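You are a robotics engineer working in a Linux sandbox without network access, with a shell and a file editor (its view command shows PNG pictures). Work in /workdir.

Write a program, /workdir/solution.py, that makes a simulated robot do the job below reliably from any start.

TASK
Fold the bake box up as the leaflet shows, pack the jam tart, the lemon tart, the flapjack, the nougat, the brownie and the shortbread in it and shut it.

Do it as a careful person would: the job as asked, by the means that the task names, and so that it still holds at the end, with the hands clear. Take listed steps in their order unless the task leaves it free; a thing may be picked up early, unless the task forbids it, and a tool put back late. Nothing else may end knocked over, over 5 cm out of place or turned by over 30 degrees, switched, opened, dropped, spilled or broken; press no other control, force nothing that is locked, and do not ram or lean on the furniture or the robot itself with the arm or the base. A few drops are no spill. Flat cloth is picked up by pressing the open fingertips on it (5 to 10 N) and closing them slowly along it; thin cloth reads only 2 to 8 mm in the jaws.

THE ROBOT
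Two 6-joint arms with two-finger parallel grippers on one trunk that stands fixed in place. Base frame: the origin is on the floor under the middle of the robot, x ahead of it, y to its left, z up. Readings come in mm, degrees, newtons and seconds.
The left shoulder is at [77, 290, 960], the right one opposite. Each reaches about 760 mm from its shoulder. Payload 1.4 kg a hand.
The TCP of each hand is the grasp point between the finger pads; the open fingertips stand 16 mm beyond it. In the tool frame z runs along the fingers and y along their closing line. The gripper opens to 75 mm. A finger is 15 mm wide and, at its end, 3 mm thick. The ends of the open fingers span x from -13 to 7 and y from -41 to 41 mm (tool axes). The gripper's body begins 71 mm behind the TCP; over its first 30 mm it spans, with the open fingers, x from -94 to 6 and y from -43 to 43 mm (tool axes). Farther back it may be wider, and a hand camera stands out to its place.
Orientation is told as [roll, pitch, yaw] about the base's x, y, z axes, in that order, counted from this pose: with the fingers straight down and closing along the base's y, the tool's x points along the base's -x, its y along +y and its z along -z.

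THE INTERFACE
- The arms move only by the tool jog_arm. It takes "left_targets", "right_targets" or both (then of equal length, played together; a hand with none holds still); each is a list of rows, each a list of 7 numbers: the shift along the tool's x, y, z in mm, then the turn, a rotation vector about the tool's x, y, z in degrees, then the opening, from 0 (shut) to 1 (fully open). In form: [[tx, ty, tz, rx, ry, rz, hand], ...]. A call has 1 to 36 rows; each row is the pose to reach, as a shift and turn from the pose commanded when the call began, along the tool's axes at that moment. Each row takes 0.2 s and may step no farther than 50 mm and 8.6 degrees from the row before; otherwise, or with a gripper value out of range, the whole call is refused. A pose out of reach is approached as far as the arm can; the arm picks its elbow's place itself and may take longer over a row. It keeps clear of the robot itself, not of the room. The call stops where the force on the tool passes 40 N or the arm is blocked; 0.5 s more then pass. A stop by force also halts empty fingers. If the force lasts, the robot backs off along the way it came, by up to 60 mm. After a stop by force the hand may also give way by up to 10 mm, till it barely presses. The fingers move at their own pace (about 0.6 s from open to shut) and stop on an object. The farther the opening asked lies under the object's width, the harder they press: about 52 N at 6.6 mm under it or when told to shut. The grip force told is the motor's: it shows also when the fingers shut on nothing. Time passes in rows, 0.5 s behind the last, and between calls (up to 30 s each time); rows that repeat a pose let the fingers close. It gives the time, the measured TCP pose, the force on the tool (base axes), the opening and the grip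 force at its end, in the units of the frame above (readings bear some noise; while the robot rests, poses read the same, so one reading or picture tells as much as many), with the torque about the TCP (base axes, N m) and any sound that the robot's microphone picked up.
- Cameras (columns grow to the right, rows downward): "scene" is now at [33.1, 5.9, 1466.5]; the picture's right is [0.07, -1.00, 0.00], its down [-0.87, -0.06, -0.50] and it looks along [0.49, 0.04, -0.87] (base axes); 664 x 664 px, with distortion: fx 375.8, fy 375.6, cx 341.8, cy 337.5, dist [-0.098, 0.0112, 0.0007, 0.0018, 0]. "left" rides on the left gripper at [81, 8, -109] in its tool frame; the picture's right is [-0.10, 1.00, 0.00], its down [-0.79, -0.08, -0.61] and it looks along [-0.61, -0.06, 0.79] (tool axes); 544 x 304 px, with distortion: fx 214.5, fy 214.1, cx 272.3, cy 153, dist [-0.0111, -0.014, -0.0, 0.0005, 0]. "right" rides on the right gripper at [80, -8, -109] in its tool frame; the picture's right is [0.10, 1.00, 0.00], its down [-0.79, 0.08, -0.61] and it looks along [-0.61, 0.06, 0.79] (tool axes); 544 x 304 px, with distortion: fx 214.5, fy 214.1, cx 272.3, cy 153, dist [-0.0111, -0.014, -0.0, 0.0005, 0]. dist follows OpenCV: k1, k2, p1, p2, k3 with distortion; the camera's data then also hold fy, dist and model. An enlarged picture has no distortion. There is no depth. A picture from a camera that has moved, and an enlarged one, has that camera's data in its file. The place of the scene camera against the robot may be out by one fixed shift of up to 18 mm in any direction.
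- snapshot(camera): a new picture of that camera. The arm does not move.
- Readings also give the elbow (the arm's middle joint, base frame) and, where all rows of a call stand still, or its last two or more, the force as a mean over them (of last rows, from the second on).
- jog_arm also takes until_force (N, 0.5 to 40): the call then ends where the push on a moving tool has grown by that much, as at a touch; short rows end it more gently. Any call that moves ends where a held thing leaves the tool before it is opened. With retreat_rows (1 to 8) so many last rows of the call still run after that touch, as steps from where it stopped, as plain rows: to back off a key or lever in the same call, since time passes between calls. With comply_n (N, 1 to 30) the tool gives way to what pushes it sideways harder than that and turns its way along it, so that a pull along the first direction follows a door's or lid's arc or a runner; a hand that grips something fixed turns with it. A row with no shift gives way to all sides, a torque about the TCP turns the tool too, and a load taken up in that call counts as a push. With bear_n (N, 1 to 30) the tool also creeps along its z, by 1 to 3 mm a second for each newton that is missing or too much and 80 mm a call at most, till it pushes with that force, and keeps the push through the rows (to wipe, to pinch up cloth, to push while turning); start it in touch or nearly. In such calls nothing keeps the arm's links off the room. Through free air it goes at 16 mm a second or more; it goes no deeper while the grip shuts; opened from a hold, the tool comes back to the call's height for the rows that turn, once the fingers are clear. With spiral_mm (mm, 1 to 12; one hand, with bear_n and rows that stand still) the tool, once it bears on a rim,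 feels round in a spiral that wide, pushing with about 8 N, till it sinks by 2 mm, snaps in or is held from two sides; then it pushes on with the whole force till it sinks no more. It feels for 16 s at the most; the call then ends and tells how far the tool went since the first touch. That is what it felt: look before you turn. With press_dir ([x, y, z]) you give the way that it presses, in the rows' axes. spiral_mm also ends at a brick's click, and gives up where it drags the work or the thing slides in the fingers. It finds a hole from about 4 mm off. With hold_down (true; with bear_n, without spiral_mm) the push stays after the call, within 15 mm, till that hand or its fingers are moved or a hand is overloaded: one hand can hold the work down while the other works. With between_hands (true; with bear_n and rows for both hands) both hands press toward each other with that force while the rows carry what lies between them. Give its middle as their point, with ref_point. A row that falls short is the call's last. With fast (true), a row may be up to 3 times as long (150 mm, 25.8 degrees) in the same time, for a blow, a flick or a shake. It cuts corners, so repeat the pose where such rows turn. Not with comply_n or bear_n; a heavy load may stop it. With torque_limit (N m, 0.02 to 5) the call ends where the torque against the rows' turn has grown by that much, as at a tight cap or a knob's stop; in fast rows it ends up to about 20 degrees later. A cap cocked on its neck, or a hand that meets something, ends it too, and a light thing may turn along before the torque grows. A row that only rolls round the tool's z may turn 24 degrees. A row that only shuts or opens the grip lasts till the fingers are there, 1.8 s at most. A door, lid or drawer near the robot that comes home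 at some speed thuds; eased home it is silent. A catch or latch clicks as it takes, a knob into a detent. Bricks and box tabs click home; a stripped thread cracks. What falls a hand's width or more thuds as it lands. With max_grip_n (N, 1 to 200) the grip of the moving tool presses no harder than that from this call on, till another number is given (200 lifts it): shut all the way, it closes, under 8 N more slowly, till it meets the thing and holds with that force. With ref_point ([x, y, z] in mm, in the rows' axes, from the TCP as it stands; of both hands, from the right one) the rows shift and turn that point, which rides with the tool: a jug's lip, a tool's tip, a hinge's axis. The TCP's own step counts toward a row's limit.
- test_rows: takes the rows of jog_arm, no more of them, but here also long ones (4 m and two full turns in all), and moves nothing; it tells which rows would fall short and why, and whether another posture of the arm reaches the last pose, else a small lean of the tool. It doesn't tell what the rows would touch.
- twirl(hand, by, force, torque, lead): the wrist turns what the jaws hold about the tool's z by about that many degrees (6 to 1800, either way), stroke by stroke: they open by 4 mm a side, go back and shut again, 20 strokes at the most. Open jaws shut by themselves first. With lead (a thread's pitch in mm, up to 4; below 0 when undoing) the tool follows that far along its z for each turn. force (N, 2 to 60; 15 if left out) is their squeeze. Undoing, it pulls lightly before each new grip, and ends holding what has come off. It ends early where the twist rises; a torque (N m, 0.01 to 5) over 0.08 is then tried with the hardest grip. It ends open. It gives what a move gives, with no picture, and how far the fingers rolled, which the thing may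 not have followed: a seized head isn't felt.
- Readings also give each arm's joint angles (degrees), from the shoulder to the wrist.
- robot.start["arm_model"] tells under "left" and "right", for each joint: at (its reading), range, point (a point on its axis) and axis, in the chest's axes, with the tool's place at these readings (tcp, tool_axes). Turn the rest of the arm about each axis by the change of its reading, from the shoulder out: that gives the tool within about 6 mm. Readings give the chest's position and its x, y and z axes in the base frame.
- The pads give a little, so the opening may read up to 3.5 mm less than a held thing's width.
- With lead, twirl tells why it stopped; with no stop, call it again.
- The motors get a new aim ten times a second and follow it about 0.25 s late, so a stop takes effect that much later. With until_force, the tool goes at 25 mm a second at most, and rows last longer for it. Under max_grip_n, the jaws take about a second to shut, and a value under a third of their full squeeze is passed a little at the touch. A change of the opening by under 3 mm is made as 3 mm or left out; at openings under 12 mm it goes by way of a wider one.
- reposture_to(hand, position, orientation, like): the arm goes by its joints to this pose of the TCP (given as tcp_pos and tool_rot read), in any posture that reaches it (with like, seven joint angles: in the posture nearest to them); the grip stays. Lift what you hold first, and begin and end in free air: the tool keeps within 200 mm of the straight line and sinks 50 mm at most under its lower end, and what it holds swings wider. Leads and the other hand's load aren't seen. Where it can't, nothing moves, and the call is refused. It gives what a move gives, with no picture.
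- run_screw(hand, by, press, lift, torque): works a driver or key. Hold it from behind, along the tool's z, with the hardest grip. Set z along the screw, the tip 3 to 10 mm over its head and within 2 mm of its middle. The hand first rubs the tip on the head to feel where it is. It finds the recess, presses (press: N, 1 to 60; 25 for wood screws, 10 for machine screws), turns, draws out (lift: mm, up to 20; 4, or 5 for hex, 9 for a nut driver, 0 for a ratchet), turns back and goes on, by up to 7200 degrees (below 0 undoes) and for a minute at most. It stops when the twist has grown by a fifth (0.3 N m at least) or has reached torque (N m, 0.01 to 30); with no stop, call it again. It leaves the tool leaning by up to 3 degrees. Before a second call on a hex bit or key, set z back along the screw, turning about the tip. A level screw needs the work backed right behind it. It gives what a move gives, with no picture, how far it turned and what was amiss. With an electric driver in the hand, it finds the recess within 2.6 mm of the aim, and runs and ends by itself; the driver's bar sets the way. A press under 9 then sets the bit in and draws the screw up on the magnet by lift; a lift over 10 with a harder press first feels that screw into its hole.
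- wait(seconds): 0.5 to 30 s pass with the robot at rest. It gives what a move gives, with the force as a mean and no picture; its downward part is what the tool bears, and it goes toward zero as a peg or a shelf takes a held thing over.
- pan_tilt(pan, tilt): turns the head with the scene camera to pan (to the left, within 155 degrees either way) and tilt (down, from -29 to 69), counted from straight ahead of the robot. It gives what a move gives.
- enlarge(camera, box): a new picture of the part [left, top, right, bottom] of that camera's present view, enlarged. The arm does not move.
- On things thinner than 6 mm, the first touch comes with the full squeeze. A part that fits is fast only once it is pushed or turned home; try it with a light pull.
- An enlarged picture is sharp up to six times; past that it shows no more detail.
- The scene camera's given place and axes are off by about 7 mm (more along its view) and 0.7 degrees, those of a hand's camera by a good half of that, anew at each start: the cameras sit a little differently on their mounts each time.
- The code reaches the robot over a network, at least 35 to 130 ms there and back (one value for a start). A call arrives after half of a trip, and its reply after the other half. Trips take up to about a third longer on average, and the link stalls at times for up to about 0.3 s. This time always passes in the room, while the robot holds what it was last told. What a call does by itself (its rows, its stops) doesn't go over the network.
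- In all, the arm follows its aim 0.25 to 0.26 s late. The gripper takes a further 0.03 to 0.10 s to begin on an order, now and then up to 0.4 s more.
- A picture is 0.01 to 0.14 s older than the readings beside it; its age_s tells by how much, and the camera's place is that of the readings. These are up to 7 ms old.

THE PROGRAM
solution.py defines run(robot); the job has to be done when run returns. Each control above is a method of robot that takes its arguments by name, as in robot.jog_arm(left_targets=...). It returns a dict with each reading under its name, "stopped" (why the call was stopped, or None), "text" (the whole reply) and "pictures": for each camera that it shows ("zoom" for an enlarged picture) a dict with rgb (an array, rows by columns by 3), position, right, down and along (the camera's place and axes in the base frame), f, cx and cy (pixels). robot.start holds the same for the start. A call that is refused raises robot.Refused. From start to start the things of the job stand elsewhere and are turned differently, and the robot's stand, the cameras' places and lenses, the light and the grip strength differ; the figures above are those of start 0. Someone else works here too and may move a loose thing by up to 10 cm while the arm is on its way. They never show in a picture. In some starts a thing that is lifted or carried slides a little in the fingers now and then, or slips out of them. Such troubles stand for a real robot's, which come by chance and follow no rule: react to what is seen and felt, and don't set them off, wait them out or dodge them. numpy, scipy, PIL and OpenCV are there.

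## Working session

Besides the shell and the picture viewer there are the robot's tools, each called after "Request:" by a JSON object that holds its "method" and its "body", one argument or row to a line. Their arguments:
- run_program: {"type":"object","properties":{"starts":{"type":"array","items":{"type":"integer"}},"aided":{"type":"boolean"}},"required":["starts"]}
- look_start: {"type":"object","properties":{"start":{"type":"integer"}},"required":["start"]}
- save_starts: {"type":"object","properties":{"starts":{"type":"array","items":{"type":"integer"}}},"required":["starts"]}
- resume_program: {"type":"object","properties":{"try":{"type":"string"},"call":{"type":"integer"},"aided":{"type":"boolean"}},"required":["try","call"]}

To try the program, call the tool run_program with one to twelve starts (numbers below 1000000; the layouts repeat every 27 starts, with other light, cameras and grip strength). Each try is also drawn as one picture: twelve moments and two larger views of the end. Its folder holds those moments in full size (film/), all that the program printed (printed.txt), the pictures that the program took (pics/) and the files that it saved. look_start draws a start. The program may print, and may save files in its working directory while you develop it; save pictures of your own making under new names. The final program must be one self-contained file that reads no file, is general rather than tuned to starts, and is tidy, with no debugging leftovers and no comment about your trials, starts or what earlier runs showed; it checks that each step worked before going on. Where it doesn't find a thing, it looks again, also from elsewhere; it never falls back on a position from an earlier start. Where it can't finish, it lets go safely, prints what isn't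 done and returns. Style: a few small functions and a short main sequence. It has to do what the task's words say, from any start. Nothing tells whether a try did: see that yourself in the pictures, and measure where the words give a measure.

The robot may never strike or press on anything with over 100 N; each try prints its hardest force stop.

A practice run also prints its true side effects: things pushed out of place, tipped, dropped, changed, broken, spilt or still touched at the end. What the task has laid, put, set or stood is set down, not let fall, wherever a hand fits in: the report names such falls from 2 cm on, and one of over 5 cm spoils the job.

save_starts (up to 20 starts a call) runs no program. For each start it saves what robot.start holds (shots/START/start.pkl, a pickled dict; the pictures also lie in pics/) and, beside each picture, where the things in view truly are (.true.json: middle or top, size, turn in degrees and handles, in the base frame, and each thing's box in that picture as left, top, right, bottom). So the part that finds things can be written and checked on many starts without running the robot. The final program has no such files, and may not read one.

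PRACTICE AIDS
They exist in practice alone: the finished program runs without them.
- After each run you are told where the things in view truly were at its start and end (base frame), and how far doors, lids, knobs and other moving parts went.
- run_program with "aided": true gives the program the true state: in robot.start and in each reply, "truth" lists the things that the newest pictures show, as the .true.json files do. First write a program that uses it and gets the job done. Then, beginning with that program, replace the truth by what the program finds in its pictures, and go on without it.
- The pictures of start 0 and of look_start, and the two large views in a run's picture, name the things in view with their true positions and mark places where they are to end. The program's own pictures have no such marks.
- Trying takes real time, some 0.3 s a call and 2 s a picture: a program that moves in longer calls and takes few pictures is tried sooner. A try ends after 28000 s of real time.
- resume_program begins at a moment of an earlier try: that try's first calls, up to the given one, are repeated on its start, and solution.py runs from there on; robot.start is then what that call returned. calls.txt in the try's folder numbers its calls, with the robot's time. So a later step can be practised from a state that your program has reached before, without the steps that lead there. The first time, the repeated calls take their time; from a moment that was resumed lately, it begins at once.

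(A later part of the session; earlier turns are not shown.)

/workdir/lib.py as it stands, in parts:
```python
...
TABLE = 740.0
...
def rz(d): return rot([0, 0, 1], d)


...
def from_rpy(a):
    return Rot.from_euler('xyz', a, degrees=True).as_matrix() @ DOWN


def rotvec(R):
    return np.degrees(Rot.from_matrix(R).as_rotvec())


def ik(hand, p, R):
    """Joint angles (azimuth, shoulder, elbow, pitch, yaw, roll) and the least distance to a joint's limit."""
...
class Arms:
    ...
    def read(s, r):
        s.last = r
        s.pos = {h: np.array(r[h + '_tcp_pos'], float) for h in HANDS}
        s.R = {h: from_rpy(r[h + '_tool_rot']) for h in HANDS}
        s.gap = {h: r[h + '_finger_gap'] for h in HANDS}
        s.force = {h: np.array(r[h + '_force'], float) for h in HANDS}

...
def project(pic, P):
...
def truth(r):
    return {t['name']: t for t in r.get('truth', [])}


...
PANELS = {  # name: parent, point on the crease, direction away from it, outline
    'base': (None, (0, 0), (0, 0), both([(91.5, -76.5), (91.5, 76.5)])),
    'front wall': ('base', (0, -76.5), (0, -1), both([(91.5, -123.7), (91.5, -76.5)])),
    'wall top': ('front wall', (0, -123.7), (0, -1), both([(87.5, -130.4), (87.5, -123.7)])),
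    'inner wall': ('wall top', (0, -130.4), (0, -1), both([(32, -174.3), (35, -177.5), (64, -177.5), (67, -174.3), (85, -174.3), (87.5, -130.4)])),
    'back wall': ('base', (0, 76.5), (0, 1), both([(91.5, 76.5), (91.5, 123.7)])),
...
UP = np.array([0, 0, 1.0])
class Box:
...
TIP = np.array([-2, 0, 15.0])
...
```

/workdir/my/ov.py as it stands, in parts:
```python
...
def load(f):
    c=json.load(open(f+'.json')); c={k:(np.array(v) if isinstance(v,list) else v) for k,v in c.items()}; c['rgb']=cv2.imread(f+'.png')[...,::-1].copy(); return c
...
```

View /workdir/my/v.jpg

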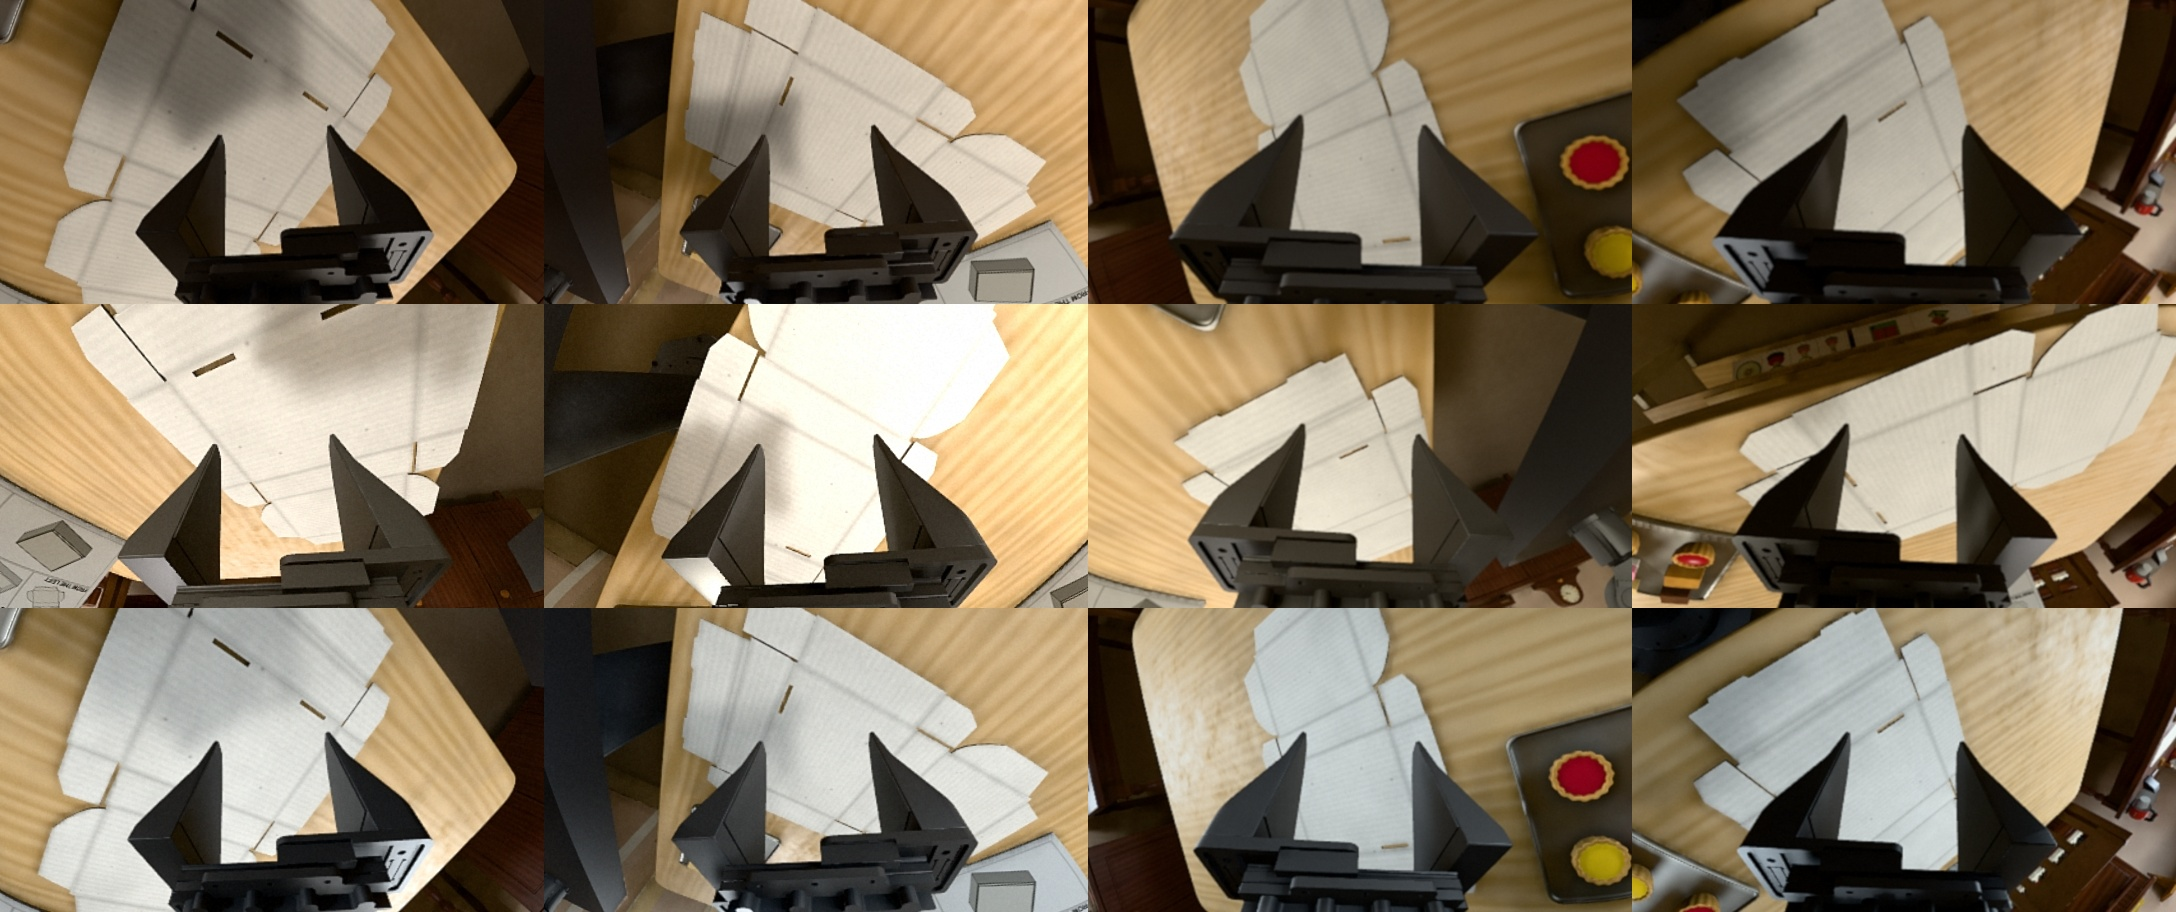

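```bash
cd /workdir; cat > vis.py <<'E'
from lib import *
from scipy.ndimage import map_coordinates, gaussian_filter
from scipy.optimize import least_squares
def inside(poly, q):
    poly = np.asarray(poly, float); a, b = poly, np.roll(poly, -1, 0)
    x, y = q[..., :1], q[..., 1:]
    cross = ((a[:, 1] > y) != (b[:, 1] > y)) & (x < a[:, 0] + (y - a[:, 1]) * (b[:, 0] - a[:, 0]) / (b[:, 1] - a[:, 1] + 1e-9))
    return cross.sum(-1) % 2 == 1
def outline(step=6):
    P, N = [], []
    for n, (_, _, _, poly) in PANELS.items():
        poly = np.array(poly, float); nxt = np.roll(poly, -1, 0)
        sign = np.sign(np.sum(poly[:, 0] * nxt[:, 1] - poly[:, 1] * nxt[:, 0]))
        for a, b in zip(poly, nxt):
            L = np.linalg.norm(b - a); k = int(L / step)
            for t in (np.arange(k) + .5) / max(k, 1):
                P.append(a + t * (b - a)); N.append(sign * np.array([b[1] - a[1], a[0] - b[0]]) / L)
    P, N = np.array(P), np.array(N)
    free = ~np.any([inside(p[3], P + d * N) for p in PANELS.values() for d in (1, 4, 8)], 0)
    return P[free], N[free]
def white(rgb):
    f = gaussian_filter(rgb.astype(float), (.7, .7, 0))
    return (f[..., 2] + 5) / (f[..., 0] + 45)
def moved(pic, x):
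    R = Rot.from_rotvec(np.radians(x[3:6])).as_matrix()
    return {**pic, 'position': pic['position'] + x[:3], **{k: R @ pic[k] for k in ('right', 'down', 'along')}}
def normals(pic, P, N):
    q = project(pic, P); t = project(pic, P + np.cross(UP, N)) - q; n = t[:, ::-1] * [1, -1]
    n /= np.linalg.norm(n, axis=1)[:, None]
    return q, n * np.sign(np.sum(n * (project(pic, P + N) - q), 1))[:, None]
def sample(im, q): return map_coordinates(im, [q[..., 1], q[..., 0]], order=1, cval=np.nan)
def snap(W, q, n, reach):
    t = np.arange(-reach - 2, reach + 2.1, .5)
    prof = sample(W, q[:, None] + t[:, None] * n[:, None])
    g = np.nan_to_num(prof[:, :-4] - prof[:, 4:]); t = t[2:-2]
    k = np.clip((g * np.exp(-.5 * (t / reach) ** 2)).argmax(1), 1, len(t) - 2); i = np.arange(len(q))
    k = np.clip(k + np.array([g[i, k - 1], g[i, k], g[i, k + 1]]).argmax(0) - 1, 1, len(t) - 2)
    a, b, c = g[i, k - 1], g[i, k], g[i, k + 1]
    d = t[k] + .5 * np.clip(.5 * (a - c) / np.minimum(a - 2 * b + c, -1e-6), -1, 1)
    return q + d[:, None] * n, b * np.isfinite(prof).all(1)
def hand_mask(pic, p, R, gap):
    m = np.zeros(pic['rgb'].shape[:2], 'u1')
    for s in (-1, 1):
        F = np.array([(x, s * (gap / 2 + y), z) for x, y, z in ((7, 0, 16), (-9, 0, 16), (7, 4, 16), (7, 0, -60), (7, 27, -52), (-50, 0, -40), (7, 20, -75))])
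        cv2.fillConvexPoly(m, cv2.convexHull(project(pic, F @ R.T + p).astype('i4')), 1)
    m[int(.72 * len(m)):, 110:-110] = 1
    return cv2.dilate(m, np.ones((15, 15))) > 0
def fit_cam(pic, box, mask=None, coarse=True):
    W = white(pic['rgb'])
    if mask is not None: W[mask] = np.nan
    P, N = outline(); R = rz(box.pose[2])
    P = np.c_[P, np.full(len(P), 2.8)] @ R.T + [*box.pose[:2], TABLE]; N = np.c_[N, np.zeros(len(N))] @ R.T
    d = P - pic['position']; ok = d @ pic['along'] > .5 * np.linalg.norm(d, axis=1); P, N = P[ok], N[ok]
    x = np.zeros(6)
    if coarse:
        G = [gaussian_filter(np.nan_to_num(-g), 2.5) for g in np.gradient(W)[::-1]]; best = -1
        for a in np.arange(-8, 8.1, 1):
            for b in np.arange(-8, 8.1, 1):
                for c in (-6, -4, -2, 0, 2, 4, 6):
                    y = np.r_[0, 0, 0, a * pic['right'] + b * pic['down'] + c * pic['along']]
                    q, n = normals(moved(pic, y), P[::2], N[::2])
                    s = np.nansum(np.clip(sample(G[0], q) * n[:, 0] + sample(G[1], q) * n[:, 1], -.03, .03))
                    if s > best: best, x = s, y
    for reach in (10, 7, 4, 3, 2):
        q, n = normals(moved(pic, x), P, N); e, g = snap(W, q, n, reach); k = g > .05
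        f = lambda x: np.r_[np.sum((project(moved(pic, x), P[k]) - e[k]) * n[k], 1), x[:3] / 30, x[3:] / 10]
        r = least_squares(f, x, loss='cauchy', f_scale=reach / 4); x = r.x
    return x, r, P[k], e[k], n[k]
E
cat > my/cal1.py <<'E'
import sys; sys.path.insert(0,'/workdir')
from vis import *
import pickle
def truepose(ts):
    loc={'bake box':(0,0),'left side':(-115.1,0),'right side':(115.1,0),'front wall':(0,-100.1),'wall top':(0,-127),'inner wall':(0,-154),'back wall':(0,100.1),'lid':(0,195.3),'lid flap':(0,286)}
    A,B=[],[]
    for n,t in ts.items():
        k=n[9:] or n
        if k in loc and n.startswith('bake'): A.append(loc[k]); B.append(t['centre'][:2])
    A,B=np.array(A),np.array(B)
    return least_squares(lambda x:(A@rz(x[2])[:2,:2].T+x[:2]-B).ravel(),[*ts['bake box']['centre'][:2],ts['bake box']['yaw']]).x
if __name__=='__main__':
  out={}
  for s in (18,2,45):
    L=pickle.load(open(f'runs/016_start{s}/log.pkl','rb')); ts={}
    for r in L: ts.update(truth(r))
    box=Box(*truepose(ts)); print(s,box.pose); ims=[]; out[s]=[]
    for r in L[2:]:
        h=r['hand']; pic=r['pictures'][h]; m=r['move']; p=np.array(m[h+'_tcp_pos']); R=from_rpy(m[h+'_tool_rot'])
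        mask=hand_mask(pic,p,R,75)
        x,res,P,e,n=fit_cam(pic,box,mask)
        dR=Rot.from_rotvec(np.radians(x[3:])).as_matrix(); tip=p+R@TIP
        terr=pic['position']+x[:3]+dR@(tip-pic['position'])-tip
        if s==18: print(h[0],'n',len(P),'med %.2f'%np.median(np.abs(res.fun)),'rot',x[3:],'tip err',terr,'q',ik(h,p,R)[0].round(),'cmd err',p-r['cmd'][0])
        out[s].append(dict(h=h,p=p,R=R,pic={k:v for k,v in pic.items() if k!='rgb'},x=x,P=P,e=e,n=n,res=res.fun,cmd=r['cmd'],J=res.jac))
        im=pic['rgb'].copy(); im[mask]//=2
        for q in project(moved(pic,x),P): cv2.circle(im,tuple(int(round(v)) for v in q),1,(0,0,255),-1)
        ims.append(im)
    if s==18: cv2.imwrite('my/v.jpg',np.vstack([np.hstack(ims[i:i+4]) for i in (0,8,16,24)])[...,::-1])
  pickle.dump(out,open('my/cal.pkl','wb'))
E
time python my/cal1.py
```

```text
18 [405.  188.6 -89. ]
l n 73 med 0.19 rot [ 0.9  0.8 -4.9] tip err [-3.1 -3.4  1.6] q [-19.  53.  61.  76.  -3. -72.] cmd err [0.3 0.5 1.6]
l n 95 med 0.20 rot [ 0.  1. -5.] tip err [-2.7 -6.1  5.4] q [-13.  45.  80.  74.  -1. -60.] cmd err [-1.2 -1.  -2.4]
l n 74 med 0.19 rot [ 2.   0.2 -4.7] tip err [-7.2  0.4  2.7] q [-17.  10. 129.  36.  -0. -35.] cmd err [-0.6  0.5 -1.7]
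l n 53 med 0.10 rot [ 1.   0.9 -4.8] tip err [-6.1  3.1  3.6] q [-21.  41.  81.  59.   1. -24.] cmd err [0.1 0.1 0.1]
l n 70 med 0.28 rot [ 1.5 -3.2 -4.4] tip err [-8.1  0.9  0.8] q [ -5.  11. 134.  34. -30. -17.] cmd err [ 0.1 -0.4 -1.1]
l n 70 med 0.20 rot [ 1.1 -1.3 -4.9] tip err [-6.9  2.7  4.1] q [-22.  11. 123.  50.   6. -17.] cmd err [-0.4 -0.9  0.8]
l n 72 med 0.10 rot [ 0.1  0.8 -5.1] tip err [-2.3  9.5  4.4] q [-29.  21. 114.  47.   5.  -8.] cmd err [-0.7  3.   1. ]
l n 101 med 0.23 rot [-0.2  1.8 -5.1] tip err [1.  3.9 5.3] q [-21.  49.  70.  73.   9.  25.] cmd err [ 0.9 -0.9  0.6]
l n 127 med 0.17 rot [ 0.2  2.7 -4.9] tip err [1.9 2.4 6.3] q [-21.  41.  91.  62.  21.  27.] cmd err [-0.5 -0.9 -1.8]
l n 125 med 0.18 rot [-0.2  0.6 -5.3] tip err [0.5 5.3 2.7] q [-11.  28.  99.  60.  -3.  42.] cmd err [ 0.1 -0.1 -1.4]
l n 132 med 0.14 rot [-0.1  0.4 -5.3] tip err [1.1 5.1 2.8] q [ -7.  28. 107.  51.  -5.  56.] cmd err [-1.3  0.6 -1.5]
l n 128 med 0.14 rot [ 1.7  1.3 -4.9] tip err [-0.   4.3  2. ] q [ -7.  18. 124.  19.   3.  81.] cmd err [-1.1  0.1 -1.4]
l n 87 med 0.15 rot [-0.7  0.6 -5.1] tip err [4.6 2.2 1.9] q [-3. 31. 98. 61. -0. 90.] cmd err [-1.1  0.3  1.6]
l n 83 med 0.14 rot [-0.1  0.3 -4.8] tip err [3.2 5.3 1.6] q [ -7.  34.  98.  50.  -9. 100.] cmd err [1.2 0.7 2.3]
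r n 72 med 0.17 rot [ 0.9 -2.2 -0.3] tip err [-11.7   9.1  -7.8] q [  63.   58.   55.   55.  -35. -108.] cmd err [ 0.1 -0.6  1.7]
r n 56 med 0.08 rot [ 1.  -2.8  0.1] tip err [-13.7  12.9  -7. ] q [  52.   63.   40.   70.    0. -104.] cmd err [0.6 0.1 2.1]
r n 65 med 0.14 rot [-0.2 -2.4 -0.6] tip err [-11.7  12.8  -2.9] q [  54.   60.   56.   45.  -12. -101.] cmd err [ 0.9 -2.  -5. ]
r n 68 med 0.14 rot [ 0.3 -2.3 -0.5] tip err [-12.8  14.1  -1.8] q [  54.   41.   90.   17.  -21. -100.] cmd err [-1.   0.3 -5. ]
r n 121 med 0.12 rot [ 1.2 -1.8 -0.4] tip err [ -3.6  15.1 -10. ] q [ 64.  59.  52.  64. -33. -53.] cmd err [ 1.6 -1.4  2.2]
r n 90 med 0.18 rot [ 0.9 -1.8  0.2] tip err [-3.1 18.8 -7.3] q [ 56.  66.  37.  72.  -6. -45.] cmd err [-0.4  0.4  2.3]
r n 134 med 0.15 rot [ 1.  -1.2 -0.4] tip err [ 0.2 15.5 -2.3] q [ 64.  48.  83.  31. -32. -40.] cmd err [-0.  -1.3 -3.6]
r n 140 med 0.15 rot [ 0.7 -1.6  0.1] tip err [ 0.4 18.8 -4.7] q [ 53.  58.  50.  64.  -4. -36.] cmd err [ 0.1 -0.1  1.7]
r n 135 med 0.13 rot [ 1.  -1.3 -0.3] tip err [ 2.6 16.6 -5.4] q [ 62.  62.  48.  61. -26. -24.] cmd err [0.8 0.5 2.8]
r n 111 med 0.11 rot [ 1.4 -2.   0.5] tip err [ 5.9 12.3 -8.9] q [52. 59. 49. 63. 15. 18.] cmd err [-0.7 -0.7 -4.9]
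r n 91 med 0.21 rot [ 0.5 -1.2 -0. ] tip err [ 8.7 13.7 -4.4] q [58. 47. 70. 55. -2. 20.] cmd err [ 0.4  0.2 -2.4]
r n 74 med 0.15 rot [ 0.9 -3.  -0.1] tip err [ 3.6  5.4 -7.1] q [56. 50. 71. 35. 13. 87.] cmd err [-0.7  0.4  2.4]
r n 93 med 0.16 rot [ 0.1 -2.4 -0.2] tip err [ 2.9  4.4 -9.2] q [40. 51. 72. 38. 34. 94.] cmd err [2.2 1.  1. ]
r n 68 med 0.16 rot [ 1.6 -2.5 -0.3] tip err [ 1.3 -3.3 -5.1] q [ 49.  71.  34.  57.   2. 107.] cmd err [ 0.2 -0.   2.5]
2 [392.7 192.1   6.9]
45 [405.  188.6 -89. ]
real	0m36.618s
user	0m35.603s
sys	0m0.324s
```

View /workdir/my/v.jpg

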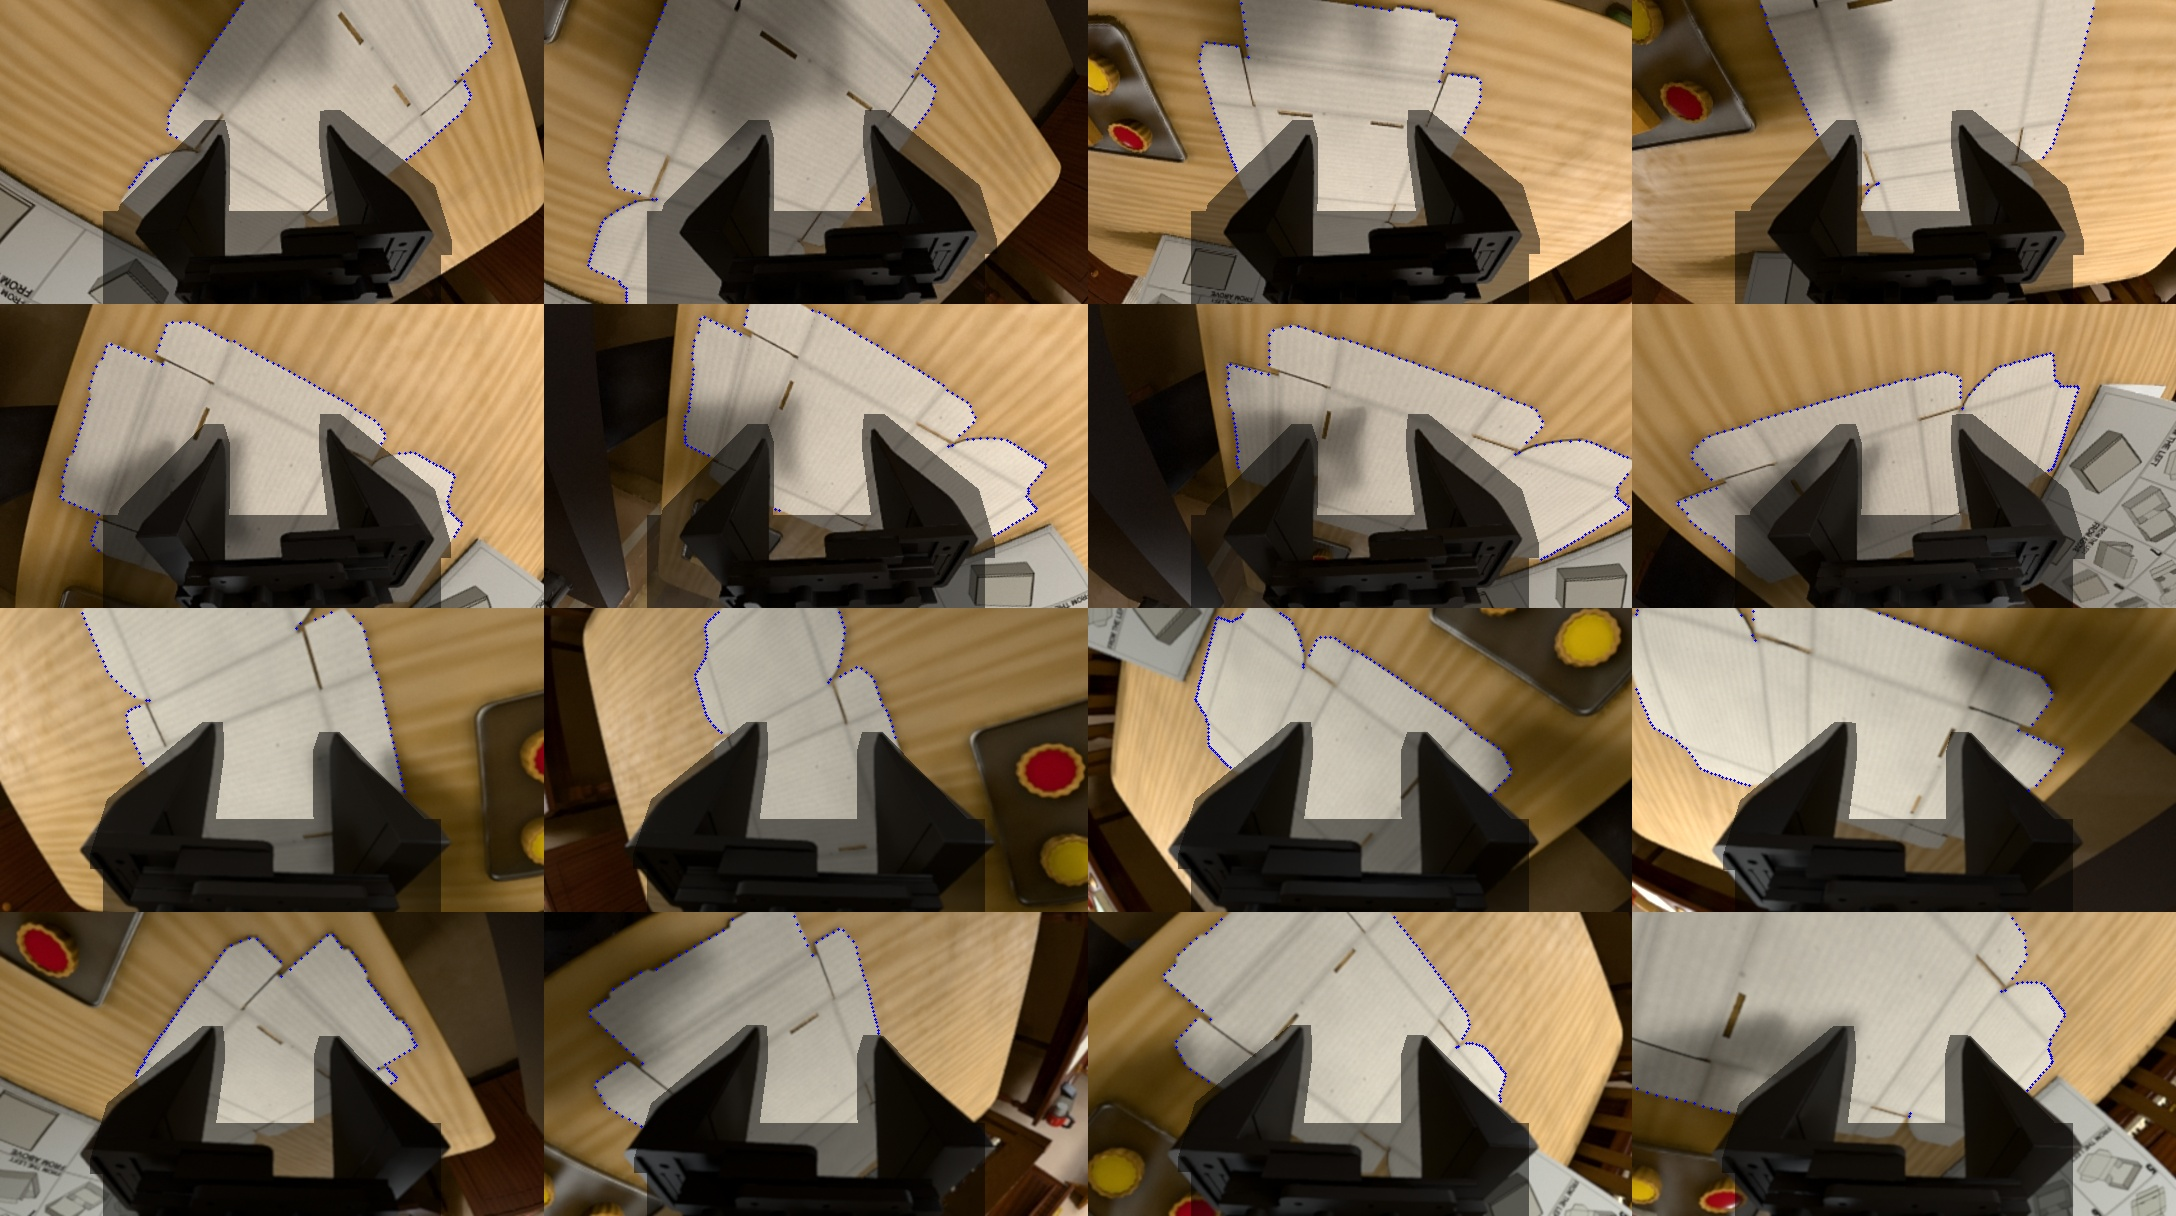

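```bash
cd /workdir; cat > my/cal2.py <<'E'
import sys; sys.path.insert(0,'/workdir')
from vis import *
import pickle
out=pickle.load(open('my/cal.pkl','rb'))
def grav(h,q):
    # rough gravity torque shape per joint: horizontal lever of the hand's mass
    p,R,J=fk(h,q); c=p-R@np.array([30,0,110.]); 
    Jc=J[:3]+np.cross(J[3:].T,c-p).T
    return -Jc[2]/100
def campose(d,x,model):
    h=d['h']; q=ik(h,d['p'],d['R'])[0]; dq=x[:6].copy()
    if 'g' in model: dq+=x[12:18]*grav(h,q)
    if 'b' in model: dq+=x[18:24]*np.sign(d['dir'])
    if 's' in model: dq+=x[24:30]*q/100
    p,R,_=fk(h,q+dq); pic=d['pic']; Rm=Rot.from_rotvec(np.radians(x[9:12])).as_matrix()
    return {**pic,'position':p+R@(d['R'].T@(pic['position']-d['p'])+x[6:9]),**{k:R@Rm@d['R'].T@pic[k] for k in ('right','down','along')}},p,R
for s in out:
  for h in HANDS:
    D=[d for d in out[s] if d['h']==h]; prev=ik(h,np.array(PARK[h][0],float),PARK[h][1])[0]
    for d in D: q=ik(h,*d['cmd'])[0]; d['dir']=q-prev; prev=q
    D=[d for d in D if np.median(np.abs(d['res']))<.4 and len(d['P'])>55]
    for model in ('','g','b','gb'):
        def f(x):
            r=[np.sum((project(campose(d,x,model)[0],d['P'])-d['e'])*d['n'],1)*3/np.sqrt(len(d['P'])) for d in D]
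            return np.r_[np.concatenate(r),x[:6]/5,x[6:9]/5,x[9:12]/.5,x[12:]/2]
        x=least_squares(f,np.zeros(30),loss='soft_l1').x
        E=[];Rr=[]
        for d in D:
            c,p,R=campose(d,x,model); t=moved(d['pic'],d['x'])
            Mt=np.array([t[k] for k in ('right','down','along')]).T; Mc=np.array([c[k] for k in ('right','down','along')]).T
            tip=p+R@TIP; E.append(t['position']+Mt@Mc.T@(tip-c['position'])-tip); Rr.append(rotvec(Mt@Mc.T))
        print(s,h[0],len(D),'%-3s'%model,'dq',x[:6],'mount',x[6:9],x[9:12],'rms tip',np.sqrt(np.mean(np.square(E),0)),'rot',np.sqrt(np.mean(np.square(Rr),0)),x[12:18] if 'g' in model else '',x[18:24] if 'b' in model else '')
E
time python my/cal2.py
```

```text
18 l 13     dq [-0.6  0.7 -0.6  0.7  0.8  4.7] mount [ 6.1 -0.1 -4. ] [ 0.2 -0.5  0. ] rms tip [1.9 2.2 0.9] rot [0.4 0.7 0.3]  
18 l 13 g   dq [-0.5  0.7 -1.1  1.8  0.6  4.8] mount [ 5.5 -0.5 -1.2] [ 0.  -0.1  0. ] rms tip [1.7 2.1 0.9] rot [0.5 0.8 0.3] [ 0.  -0.  -0.1  1.3  1.  -0.6] 
18 l 13 b   dq [-0.5  0.6 -0.6  0.8  0.7  4.7] mount [ 6.   0.7 -3.3] [ 0.3 -0.4  0. ] rms tip [2.1 1.9 0.9] rot [0.6 0.7 0.2]  [-0.2 -0.   0.  -0.1 -0.1 -0.2]
18 l 13 gb  dq [-0.4  0.4 -1.1  1.6  0.5  4.9] mount [ 5.  -0.  -1.1] [-0. -0.  0.] rms tip [1.8 1.9 0.9] rot [0.6 0.8 0.2] [ 0.  -0.   0.   1.1  0.6 -0.6] [-0.2  0.   0.1  0.  -0.1 -0.2]
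18 r 14     dq [ 0.7 -0.9  1.7 -2.5 -0.7  0.5] mount [-11.3  -0.9   6.5] [-0.2  0.2  0. ] rms tip [3.2 1.6 1.8] rot [0.5 0.8 0.3]  
18 r 14 g   dq [ 0.8 -5.   2.8 -3.  -0.8  0.5] mount [-12.1  -1.1  11.2] [-0.3  0.5  0. ] rms tip [3.2 2.  2. ] rot [0.7 0.7 0.3] [-0.   0.5  0.1  0.2  1.7  1. ] 
18 r 14 b   dq [ 0.9 -0.2  1.6 -3.1 -1.1  0.5] mount [-10.6  -1.    1.2] [-0.3  0.3  0. ] rms tip [2.6 1.3 1.7] rot [0.5 0.6 0.2]  [-0.2 -0.1 -0.1 -0.  -0.1  0.1]
18 r 14 gb  dq [ 0.8 -1.9  0.5 -3.2 -1.   0.5] mount [-11.3  -0.7   4.5] [-0.2  0.5  0. ] rms tip [2.6 1.5 2. ] rot [0.6 0.5 0.2] [-0.   0.2  0.7 -0.6  1.2  0.7] [-0.2 -0.1 -0.1  0.  -0.1  0.1]
2 l 10     dq [-0.   2.2 -1.3  1.9  2.   0.1] mount [-0.4  2.3  0.3] [ 0.2  0.4 -0. ] rms tip [2.5 2.9 2.9] rot [0.7 0.9 0.2]  
2 l 10 g   dq [ 0.2  4.4 -5.3  3.1  1.6  0.4] mount [-0.4  1.1  5.3] [-0.3  0.5 -0. ] rms tip [1.9 3.1 1.9] rot [0.5 0.8 0.2] [-0.  -0.8  1.5 -0.7  1.7  3. ] 
2 l 10 b   dq [-0.4  2.5 -1.5  2.   2.2 -0.1] mount [ 0.3  4.  -0.6] [ 0.5  0.4 -0.1] rms tip [2.6 2.  2.8] rot [0.8 1.  0.4]  [-0.4  0.   0.1  0.1  0.  -0. ]
2 l 10 gb  dq [-0.1  4.8 -7.5  4.8  1.7  0.2] mount [ 1.4  3.  10.2] [ 0.1  0.4 -0. ] rms tip [2.3 1.7 1.5] rot [0.4 0.9 0.4] [ 0.  -0.8  1.8  0.1  2.1  0.6] [-0.4  0.4  0.5  0.5 -0.   0. ]
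2 r 13     dq [-0.8  1.5 -0.8  0.7  1.7  0.4] mount [-1.9 -0.9 -2.7] [-0.2 -0.3  0. ] rms tip [2.1 2.1 2.2] rot [0.8 1.2 0.2]  
2 r 13 g   dq [-0.8  0.2 -0.1  0.2  1.8  0.4] mount [-1.7 -0.3 -3.3] [-0.  -0.5  0. ] rms tip [2.  2.  2.2] rot [0.7 1.2 0.2] [ 0.   0.2 -0.  -0.2 -0.8 -0.1] 
2 r 13 b   dq [-0.8  1.7 -0.6  0.2  1.8  0.4] mount [-1.  -0.6 -4.4] [-0.1 -0.5  0. ] rms tip [1.9 2.  2.3] rot [0.7 1.2 0.2]  [-0.1 -0.  -0.1 -0.1  0.1  0. ]
2 r 13 gb  dq [-0.8  1.   0.1 -0.   1.8  0.4] mount [-1.  -0.5 -6.3] [-0.  -0.8  0. ] rms tip [1.8 1.9 2.3] rot [0.7 1.2 0.2] [-0.   0.2 -0.2 -0.6 -1.5 -1. ] [-0.1 -0.  -0.  -0.1  0.  -0. ]
45 l 13     dq [-0.6  0.5 -0.6  0.7  0.8  4.3] mount [ 2.8  2.1 -2.6] [ 0.3 -0.  -0. ] rms tip [1.8 2.5 0.9] rot [0.5 0.7 0.3]  
45 l 13 g   dq [-0.5  0.3 -1.   1.9  0.6  4.4] mount [2.2 1.7 0.3] [ 0.1  0.4 -0. ] rms tip [1.6 2.5 0.9] rot [0.6 0.8 0.3] [ 0.   0.  -0.2  1.4  0.9 -1. ] 
45 l 13 b   dq [-0.5  0.4 -0.6  0.8  0.7  4.4] mount [ 2.7  2.8 -2. ] [ 0.4  0.1 -0.1] rms tip [2.  2.3 0.9] rot [0.6 0.7 0.2]  [-0.2 -0.   0.  -0.1 -0.1 -0.3]
45 l 13 gb  dq [-0.4  0.  -1.1  1.7  0.4  4.6] mount [1.6 2.1 0.5] [ 0.1  0.5 -0. ] rms tip [1.7 2.3 0.8] rot [0.7 0.8 0.2] [ 0.   0.  -0.   1.2  0.5 -0.9] [-0.2  0.   0.1 -0.  -0.1 -0.3]
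45 r 14     dq [ 0.8 -0.9  1.6 -2.3 -0.8  0.2] mount [ 0.4 -0.5  1.4] [-0.2 -0.6  0. ] rms tip [3.2 1.5 2.2] rot [0.5 0.9 0.3]  
45 r 14 g   dq [ 0.8 -5.2  2.7 -2.9 -0.9  0.1] mount [-0.6 -0.7  5.7] [-0.3 -0.2  0. ] rms tip [3.  1.9 2.3] rot [0.7 0.8 0.3] [-0.   0.6  0.2  0.2  1.7  0.3] 
45 r 14 b   dq [ 0.9 -0.4  1.8 -3.2 -1.2  0.2] mount [ 0.9 -0.8 -3.8] [-0.3 -0.5  0. ] rms tip [2.3 1.3 2. ] rot [0.6 0.7 0.2]  [-0.2 -0.1 -0.2 -0.  -0.1  0.1]
45 r 14 gb  dq [ 0.9 -2.2  0.8 -3.3 -1.2  0.2] mount [ 0.1 -0.5 -0.3] [-0.2 -0.2  0. ] rms tip [2.3 1.5 2.3] rot [0.7 0.6 0.2] [-0.   0.2  0.8 -0.4  1.3  0.2] [-0.2 -0.1 -0.2  0.  -0.1  0. ]
real	0m53.642s
user	1m15.295s
sys	0m0.271s
```

```bash
cd /workdir; cat > my/cal3.py <<'E'
import sys; sys.path.insert(0,'/workdir')
src=open('my/cal2.py').read().split('for s in out:')[0]; exec(src)
for s,h in ((18,'left'),(45,'left'),(45,'right'),(2,'right')):
    D=[d for d in out[s] if d['h']==h]; prev=ik(h,np.array(PARK[h][0],float),PARK[h][1])[0]
    for d in D: q=ik(h,*d['cmd'])[0]; d['dir']=q-prev; prev=q
    D=[d for d in D if np.median(np.abs(d['res']))<.4 and len(d['P'])>55]
    n=len(D); sig=np.array([.25,.25,.25,1,1,.5])
    def f(x):
        r=[np.sum((project(campose(d,np.r_[x[:6]+x[12+6*i:18+6*i],x[6:12]],'')[0],d['P'])-d['e'])*d['n'],1)*20/np.sqrt(len(d['P'])) for i,d in enumerate(D)]
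        return np.r_[np.concatenate(r),x[:6]/5,x[6:9]/8,x[9:12]/.5,(x[12:].reshape(-1,6)/sig).ravel()]
    x=least_squares(f,np.zeros(12+6*n),loss='soft_l1',max_nfev=12).x
    print(s,h,x[:6],x[6:12])
    for i,d in enumerate(D):
        q=ik(h,d['p'],d['R'])[0]
        print('  e',x[12+6*i:18+6*i],'grav',grav(h,q)[3:],'dir',d['dir'].round(),'q',q.round(),'cmd-q',ik(h,*d['cmd'])[0]-q)
E
time python my/cal3.py
```

```text
18 left [-0.4 -0.4 -0.1  0.9  0.9  2.5] [ 0.3  0.3 -0.4 -0.3  0.4  1.8]
  e [-0.3 -0.1 -0.1  0.   0.1  0.2] grav [-0.3  0.2 -0. ] dir [-60.  52. -40.  -2.  -3. -93.] q [-19.  53.  61.  76.  -3. -72.] cmd-q [ 0.   0.5 -0.5  0.4 -0.2 -0.2]
  e [-0.5 -0.2 -0.1  0.1 -0.4  0.1] grav [-0.5  0.1 -0. ] dir [ 5. -9. 20. -3.  3. 13.] q [-13.  45.  80.  74.  -1. -60.] cmd-q [ 0.1 -0.7  0.3 -0.3  0.2  0.1]
  e [-0.1 -0.3  0.1  0.3 -0.   0.2] grav [-0.   0.1  0. ] dir [ -4. -35.  48. -37.   0.  25.] q [-17.  10. 129.  36.  -0. -35.] cmd-q [-0.2 -0.4 -0.   0.1  0.1  0.3]
  e [ 0.  -0.1  0.1  0.2  0.2  0.1] grav [-0.1  0.3  0.1] dir [ 17. -32.  54. -26. -32.   6.] q [ -5.  11. 134.  34. -30. -17.] cmd-q [ 0.3 -0.6  0.5 -0.4 -0.4  0.4]
  e [-0.  -0.2 -0.   0.2  0.   0.1] grav [-0.2 -0.  -0. ] dir [-18.   1. -11.  16.  37.   0.] q [-22.  11. 123.  50.   6. -17.] cmd-q [ 0.1  0.1  0.1 -0.2  0.3  0.1]
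  e [0.2 0.1 0.1 0.1 0.3 0.2] grav [-0.2 -0.  -0. ] dir [-8. 10. -9. -3. -2.  9.] q [-29.  21. 114.  47.   5.  -8.] cmd-q [-0.3  0.4 -0.4 -0.2 -0.3  0.2]
  e [-0.1  0.1 -0.   0.1 -0.1  0.1] grav [-0.4 -0.1 -0. ] dir [  8.  28. -44.  26.   5.  34.] q [-21.  49.  70.  73.   9.  25.] cmd-q [ 0.   0.3 -0.2  0.4  0.1  0.2]
  e [-0.1  0.  -0.   0.  -0.1  0.2] grav [-0.4 -0.3 -0. ] dir [  1.  -9.  21. -11.  12.   2.] q [-21.  41.  91.  62.  21.  27.] cmd-q [ 0.1 -0.5  0.3 -0.2  0.2  0. ]
  e [ 0.   0.2 -0.  -0.1  0.1  0.3] grav [-0.3 -0.1  0. ] dir [ 10. -13.   8.  -2. -24.  15.] q [-11.  28.  99.  60.  -3.  42.] cmd-q [ 0.3 -0.6  0.3 -0.2 -0.5  0.4]
  e [ 0.1  0.1 -0.  -0.1  0.3  0.3] grav [-0.2 -0.1  0. ] dir [ 4.  0.  8. -8. -3. 14.] q [ -7.  28. 107.  51.  -5.  56.] cmd-q [ 0.1 -0.3 -0.1  0.  -0.4  0.3]
  e [ 0.  -0.1  0.2  0.3  0.1  0.5] grav [ 0.4 -0.2 -0. ] dir [ -0. -10.  17. -33.   9.  25.] q [ -7.  18. 124.  19.   3.  81.] cmd-q [-0.  -0.3  0.4 -0.7  0.1  0.3]
  e [-0.   0.  -0.2 -0.2  0.  -0. ] grav [-0.2 -0.1  0. ] dir [  3.  14. -27.  43.  -4.   9.] q [-3. 31. 98. 61. -0. 90.] cmd-q [ 0.   0.6 -0.5  0.1 -0.1 -0. ]
  e [ 0.3 -0.  -0.1  0.   0.3  0.2] grav [-0. -0.  0.] dir [ -4.   2.   1. -11.  -9.  10.] q [ -7.  34.  98.  50.  -9. 100.] cmd-q [-0.   0.3  0.1 -0.  -0.3  0.3]
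45 left [-0.1  0.6 -1.2  1.5  0.6  3.4] [ 0.2  1.2 -0.5  0.2  0.2  0.8]
  e [-0.3 -0.1 -0.   0.1  0.1 -0.1] grav [-0.3  0.2 -0. ] dir [-60.  52. -40.  -2.  -3. -93.] q [-18.  53.  62.  75.  -3. -72.] cmd-q [-0.1  1.  -1.5  0.9 -0.2 -0.1]
  e [-0.5 -0.  -0.1  0.3 -0.4 -0.1] grav [-0.5  0.1 -0. ] dir [ 5. -9. 20. -3.  3. 13.] q [-13.  45.  81.  73.  -1. -60.] cmd-q [-0.  -0.1 -0.4 -0.   0.2  0.1]
  e [-0.  -0.2  0.3  0.5  0.1  0.1] grav [0.  0.1 0. ] dir [ -4. -35.  48. -37.   0.  25.] q [-17.  10. 129.  36.  -0. -35.] cmd-q [-0.1 -0.3  0.   0.   0.1  0.5]
  e [-0.3 -0.1  0.3  0.3  0.4  0.2] grav [-0.1  0.3  0.1] dir [ 17. -32.  54. -26. -32.   6.] q [ -4.  10. 135.  34. -30. -17.] cmd-q [ 0.2 -0.3 -0.2  0.1 -0.2  0.1]
  e [ 0.  -0.1  0.1  0.2  0.2  0.1] grav [-0.2 -0.  -0. ] dir [-18.   1. -11.  16.  37.   0.] q [-22.  11. 123.  50.   6. -17.] cmd-q [-0.   0.4 -0.3  0.2  0.2  0.1]
  e [0.5 0.2 0.1 0.4 0.4 0.6] grav [-0.2 -0.  -0. ] dir [-8. 10. -9. -3. -2.  9.] q [-30.  21. 114.  47.   5.  -9.] cmd-q [ 0.1  0.2 -0.1 -0.4 -0.3  0.5]
  e [ 0.3  0.1 -0.3  0.   0.1  0.4] grav [-0.4 -0.1 -0. ] dir [  8.  28. -44.  26.   5.  34.] q [-22.  49.  71.  72.   9.  25.] cmd-q [ 0.3  0.7 -1.2  0.8  0.2  0.2]
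  e [ 0.3 -0.  -0.4  0.1 -0.3  0.6] grav [-0.4 -0.3 -0. ] dir [  1.  -9.  21. -11.  12.   2.] q [-21.  40.  91.  62.  21.  27.] cmd-q [-0.1 -0.2 -0.2 -0.1  0.2  0.1]
  e [ 0.1  0.3 -0.2 -0.1  0.1  0.5] grav [-0.3 -0.1  0. ] dir [ 10. -13.   8.  -2. -24.  15.] q [-11.  28.  99.  60.  -3.  42.] cmd-q [ 0.2 -0.7  0.2 -0.  -0.4  0.3]
  e [ 0.   0.3 -0.2 -0.1  0.2  0.4] grav [-0.2 -0.1  0. ] dir [ 4.  0.  8. -8. -3. 14.] q [ -7.  28. 106.  52.  -5.  56.] cmd-q [ 0.3 -0.2  0.3 -0.3 -0.4  0.4]
  e [-0.1 -0.  -0.1  0.4 -0.1  0.4] grav [ 0.4 -0.2 -0. ] dir [ -0. -10.  17. -33.   9.  25.] q [ -7.  18. 124.  19.   3.  81.] cmd-q [-0.2 -0.5  0.4 -0.3  0.4  0.1]
  e [-0.2  0.2 -0.3 -0.5 -0.1  0. ] grav [-0.2 -0.1  0. ] dir [  3.  14. -27.  43.  -4.   9.] q [-4. 31. 97. 61. -0. 90.] cmd-q [ 0.1  0.3 -0.  -0.2 -0.3  0.4]
  e [ 0.2  0.1 -0.3 -0.   0.   0.1] grav [-0. -0.  0.] dir [ -4.   2.   1. -11.  -9.  10.] q [ -7.  34.  98.  50.  -9. 100.] cmd-q [-0.2  0.3 -0.1 -0.  -0.2  0.2]
45 right [ 1.  -0.2  0.6 -1.5 -1.4  0.4] [ 0.3  0.1  0.  -0.3 -0.8  0. ]
  e [ 0.1 -0.1  0.   0.1 -0.   0.3] grav [0.3 0.4 0. ] dir [ 90.  65. -54. -23. -35. -95.] q [  63.   58.   55.   55.  -34. -107.] cmd-q [-0.1  0.7 -0.3 -0.4 -0.4 -0.5]
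  e [ 0.3  0.  -0.1 -0.3 -0.2 -0.1] grav [0.2 0.1 0. ] dir [-10.   5. -15.  16.  35.   4.] q [  52.   64.   39.   72.    0. -104.] cmd-q [-0.2 -0.4  1.1 -0.7  0.3  0.2]
  e [ 0.1 -0.3  0.1  0.1 -0.2  0.2] grav [0.4 0.2 0. ] dir [  2.  -4.  17. -26. -13.   3.] q [  54.   60.   57.   45.  -12. -101.] cmd-q [ 0.2 -0.3  0.1 -0.1 -0.3  0.3]
  e [ 0.2 -0.6  0.2  0.1 -0.1  0.3] grav [0.7 0.3 0.1] dir [ -1. -18.  33. -28.  -9.   0.] q [  54.   41.   90.   17.  -21. -100.] cmd-q [-0.  -0.5 -0.1  0.3 -0.3  0. ]
  e [-0.2  0.2  0.  -0.2  0.   0.3] grav [0.  0.4 0.1] dir [ 10.  19. -39.  48. -12.  48.] q [ 64.  60.  51.  64. -33. -52.] cmd-q [ 0.1  0.5 -0.4  0.4 -0.2  0.2]
  e [-0.1  0.1 -0.  -0.3 -0.1 -0.3] grav [0.  0.2 0. ] dir [ -8.   7. -14.   8.  27.   7.] q [ 56.  66.  37.  72.  -6. -45.] cmd-q [-0.1  0.9 -1.2  0.5  0.5  0.1]
  e [-0.2 -0.   0.1 -0.  -0.   0.1] grav [0.3 0.4 0.1] dir [  8. -20.  46. -41. -27.   6.] q [ 64.  48.  83.  31. -32. -39.] cmd-q [ 0.  -0.2 -0.2 -0.  -0.3  0.2]
  e [ 0.   0.1  0.1 -0.2 -0.1 -0.2] grav [0.1 0.1 0. ] dir [-11.  11. -33.  33.  28.   3.] q [ 53.  58.  50.  64.  -5. -36.] cmd-q [-0.2  0.4 -0.2  0.3  0.4  0.1]
  e [-0.2  0.2  0.1 -0.1  0.1  0.1] grav [0.  0.3 0.1] dir [  9.   4.  -1.  -3. -22.  13.] q [ 62.  62.  49.  61. -26. -24.] cmd-q [ 0.1  0.8 -0.6  0.1 -0.5  0.3]
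  e [ 0.1  0.1  0.1 -0.  -0.1 -0.4] grav [ 0.1 -0.2 -0. ] dir [-10.  -4.   1.   2.  41.  42.] q [52. 59. 50. 62. 15. 18.] cmd-q [-0.1 -0.2 -0.4  0.2  0.4  0.2]
  e [-0.  0.  0.  0.  0.  0.] grav [ 0. -0. -0.] dir [  6. -12.  21.  -8. -17.   1.] q [58. 47. 71. 55. -2. 19.] cmd-q [ 0.4 -0.5  0.  -0.  -0.6  0.4]
  e [ 0.4  0.2 -0.  -0.3  0.   0. ] grav [ 0.5 -0.2 -0.1] dir [ -3.   4.   1. -21.  15.  68.] q [56. 50. 71. 34. 13. 87.] cmd-q [-0.1  0.5 -0.  -0.1  0.2  0.1]
  e [ 0.3 -0.4 -0.   0.  -0.2 -0.1] grav [ 0.4 -0.4 -0. ] dir [-16.   1.   1.   4.  21.   7.] q [40. 51. 72. 38. 34. 94.] cmd-q [-0.   0.1  0.2 -0.1  0.4  0.2]
  e [ 0.2  0.3 -0.  -0.5 -0.5  0.1] grav [ 0.4 -0.1 -0. ] dir [  9.  20. -38.  19. -33.  13.] q [ 48.  71.  33.  58.   2. 107.] cmd-q [ 0.2 -0.3  1.  -0.4 -0.4  0.2]
2 right [-0.7  0.5  0.5 -0.1  1.4 -0. ] [-0.3 -0.2 -0.1 -0.2 -0.4  0.4]
  e [-0.   0.1  0.2  0.   0.3  0. ] grav [0.2 0.3 0. ] dir [ 91.  72. -66. -15. -17. -92.] q [  63.   65.   42.   64.  -16. -104.] cmd-q [ 0.1  0.1  0.2 -0.1 -0.4 -0.4]
  e [ 0.2  0.3  0.2 -0.1  0.1 -0.1] grav [0.6 0.3 0.1] dir [  0.  -7.  15. -27. -10.  14.] q [ 63.  59.  56.  37. -26. -91.] cmd-q [ 0.2 -0.9  0.8 -0.8 -0.2  0.3]
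  e [-0.1 -0.1 -0.1 -0.   0.4 -0.1] grav [-0.1 -0.1 -0. ] dir [-20.  -6.   1.  21.  48.  12.] q [ 47.  53.  62.  64.  14. -24.] cmd-q [-0.1 -0.4  0.1  0.2  0.2  0. ]
  e [-0.1 -0.  -0.1 -0.1  0.4  0. ] grav [-0.1  0.   0. ] dir [ 10.  -4.   6.  -6. -14.  13.] q [ 57.  49.  69.  58.   0. -11.] cmd-q [-0.2 -0.3 -0.3 -0.1 -0.2 -0. ]
  e [-0.2 -0.1 -0.1 -0.1  0.4  0.1] grav [-0.2  0.  -0. ] dir [  0.  12. -20.  13.  -0.   8.] q [57. 61. 49. 71.  0. -3.] cmd-q [ 0.   0.5 -0.6  0.5 -0.1  0.1]
  e [ 0.2  0.1 -0.1 -0.1 -0.1  0.4] grav [-0.1  0.   0. ] dir [ -2.   7. -14.   4.  -4.   9.] q [55. 68. 35. 75. -3.  5.] cmd-q [-0.   0.3 -0.2  0.3 -0.5  0.4]
  e [ 0.2  0.  -0.1 -0.1 -0.1  0.2] grav [ 0. -0. -0.] dir [ -1. -12.  18. -12.   2.  10.] q [54. 57. 53. 63. -2. 15.] cmd-q [-0.1 -0.3 -0.4  0.3  0.3  0.4]
  e [ 0.1 -0.  -0.1 -0.  -0.3  0.1] grav [ 0.  -0.2 -0. ] dir [-4. -9. 18. -9. 17.  1.] q [50. 48. 70. 54. 15. 15.] cmd-q [-0.2 -0.6  0.3 -0.2  0.2  0.2]
  e [-0.2  0.2  0.2 -0.1  0.1  0.2] grav [-0. -0.  0.] dir [ 16.  24. -42.  23. -24.  35.] q [65. 70. 30. 76. -8. 50.] cmd-q [-0.   0.7 -1.5  0.9 -0.4  0.2]
  e [ 0.   0.   0.1  0.1 -0.1 -0.2] grav [ 0.2 -0.4 -0.1] dir [-16.   5.  -2. -16.  44.   3.] q [49. 77. 25. 63. 35. 53.] cmd-q [-0.1 -0.9  1.8 -0.9  0.2  0.1]
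  e [-0.3 -0.   0.2 -0.1  0.1 -0.1] grav [ 0.3 -0.1 -0. ] dir [ 14. -22.  37. -14. -39.  25.] q [63. 55. 64. 47. -4. 78.] cmd-q [ 0.1 -0.4 -0.2  0.1 -0.3  0.3]
  e [-0.2 -0.   0.1 -0.   0.  -0.3] grav [ 0.5 -0.2 -0.1] dir [ -9. -14.  26. -21.  18.   8.] q [54. 41. 89. 27. 14. 85.] cmd-q [-0.1 -0.6  0.6 -0.6  0.3  0.3]
  e [-0.2 -0.1  0.1  0.3  0.2 -0.3] grav [ 0.4 -0.4 -0. ] dir [-10.  24. -42.  21.  19.  13.] q [44. 63. 49. 47. 32. 98.] cmd-q [-0.2  0.5 -0.6  0.5  0.4  0.1]
real	0m20.605s
user	0m24.224s
sys	0m0.141s
```

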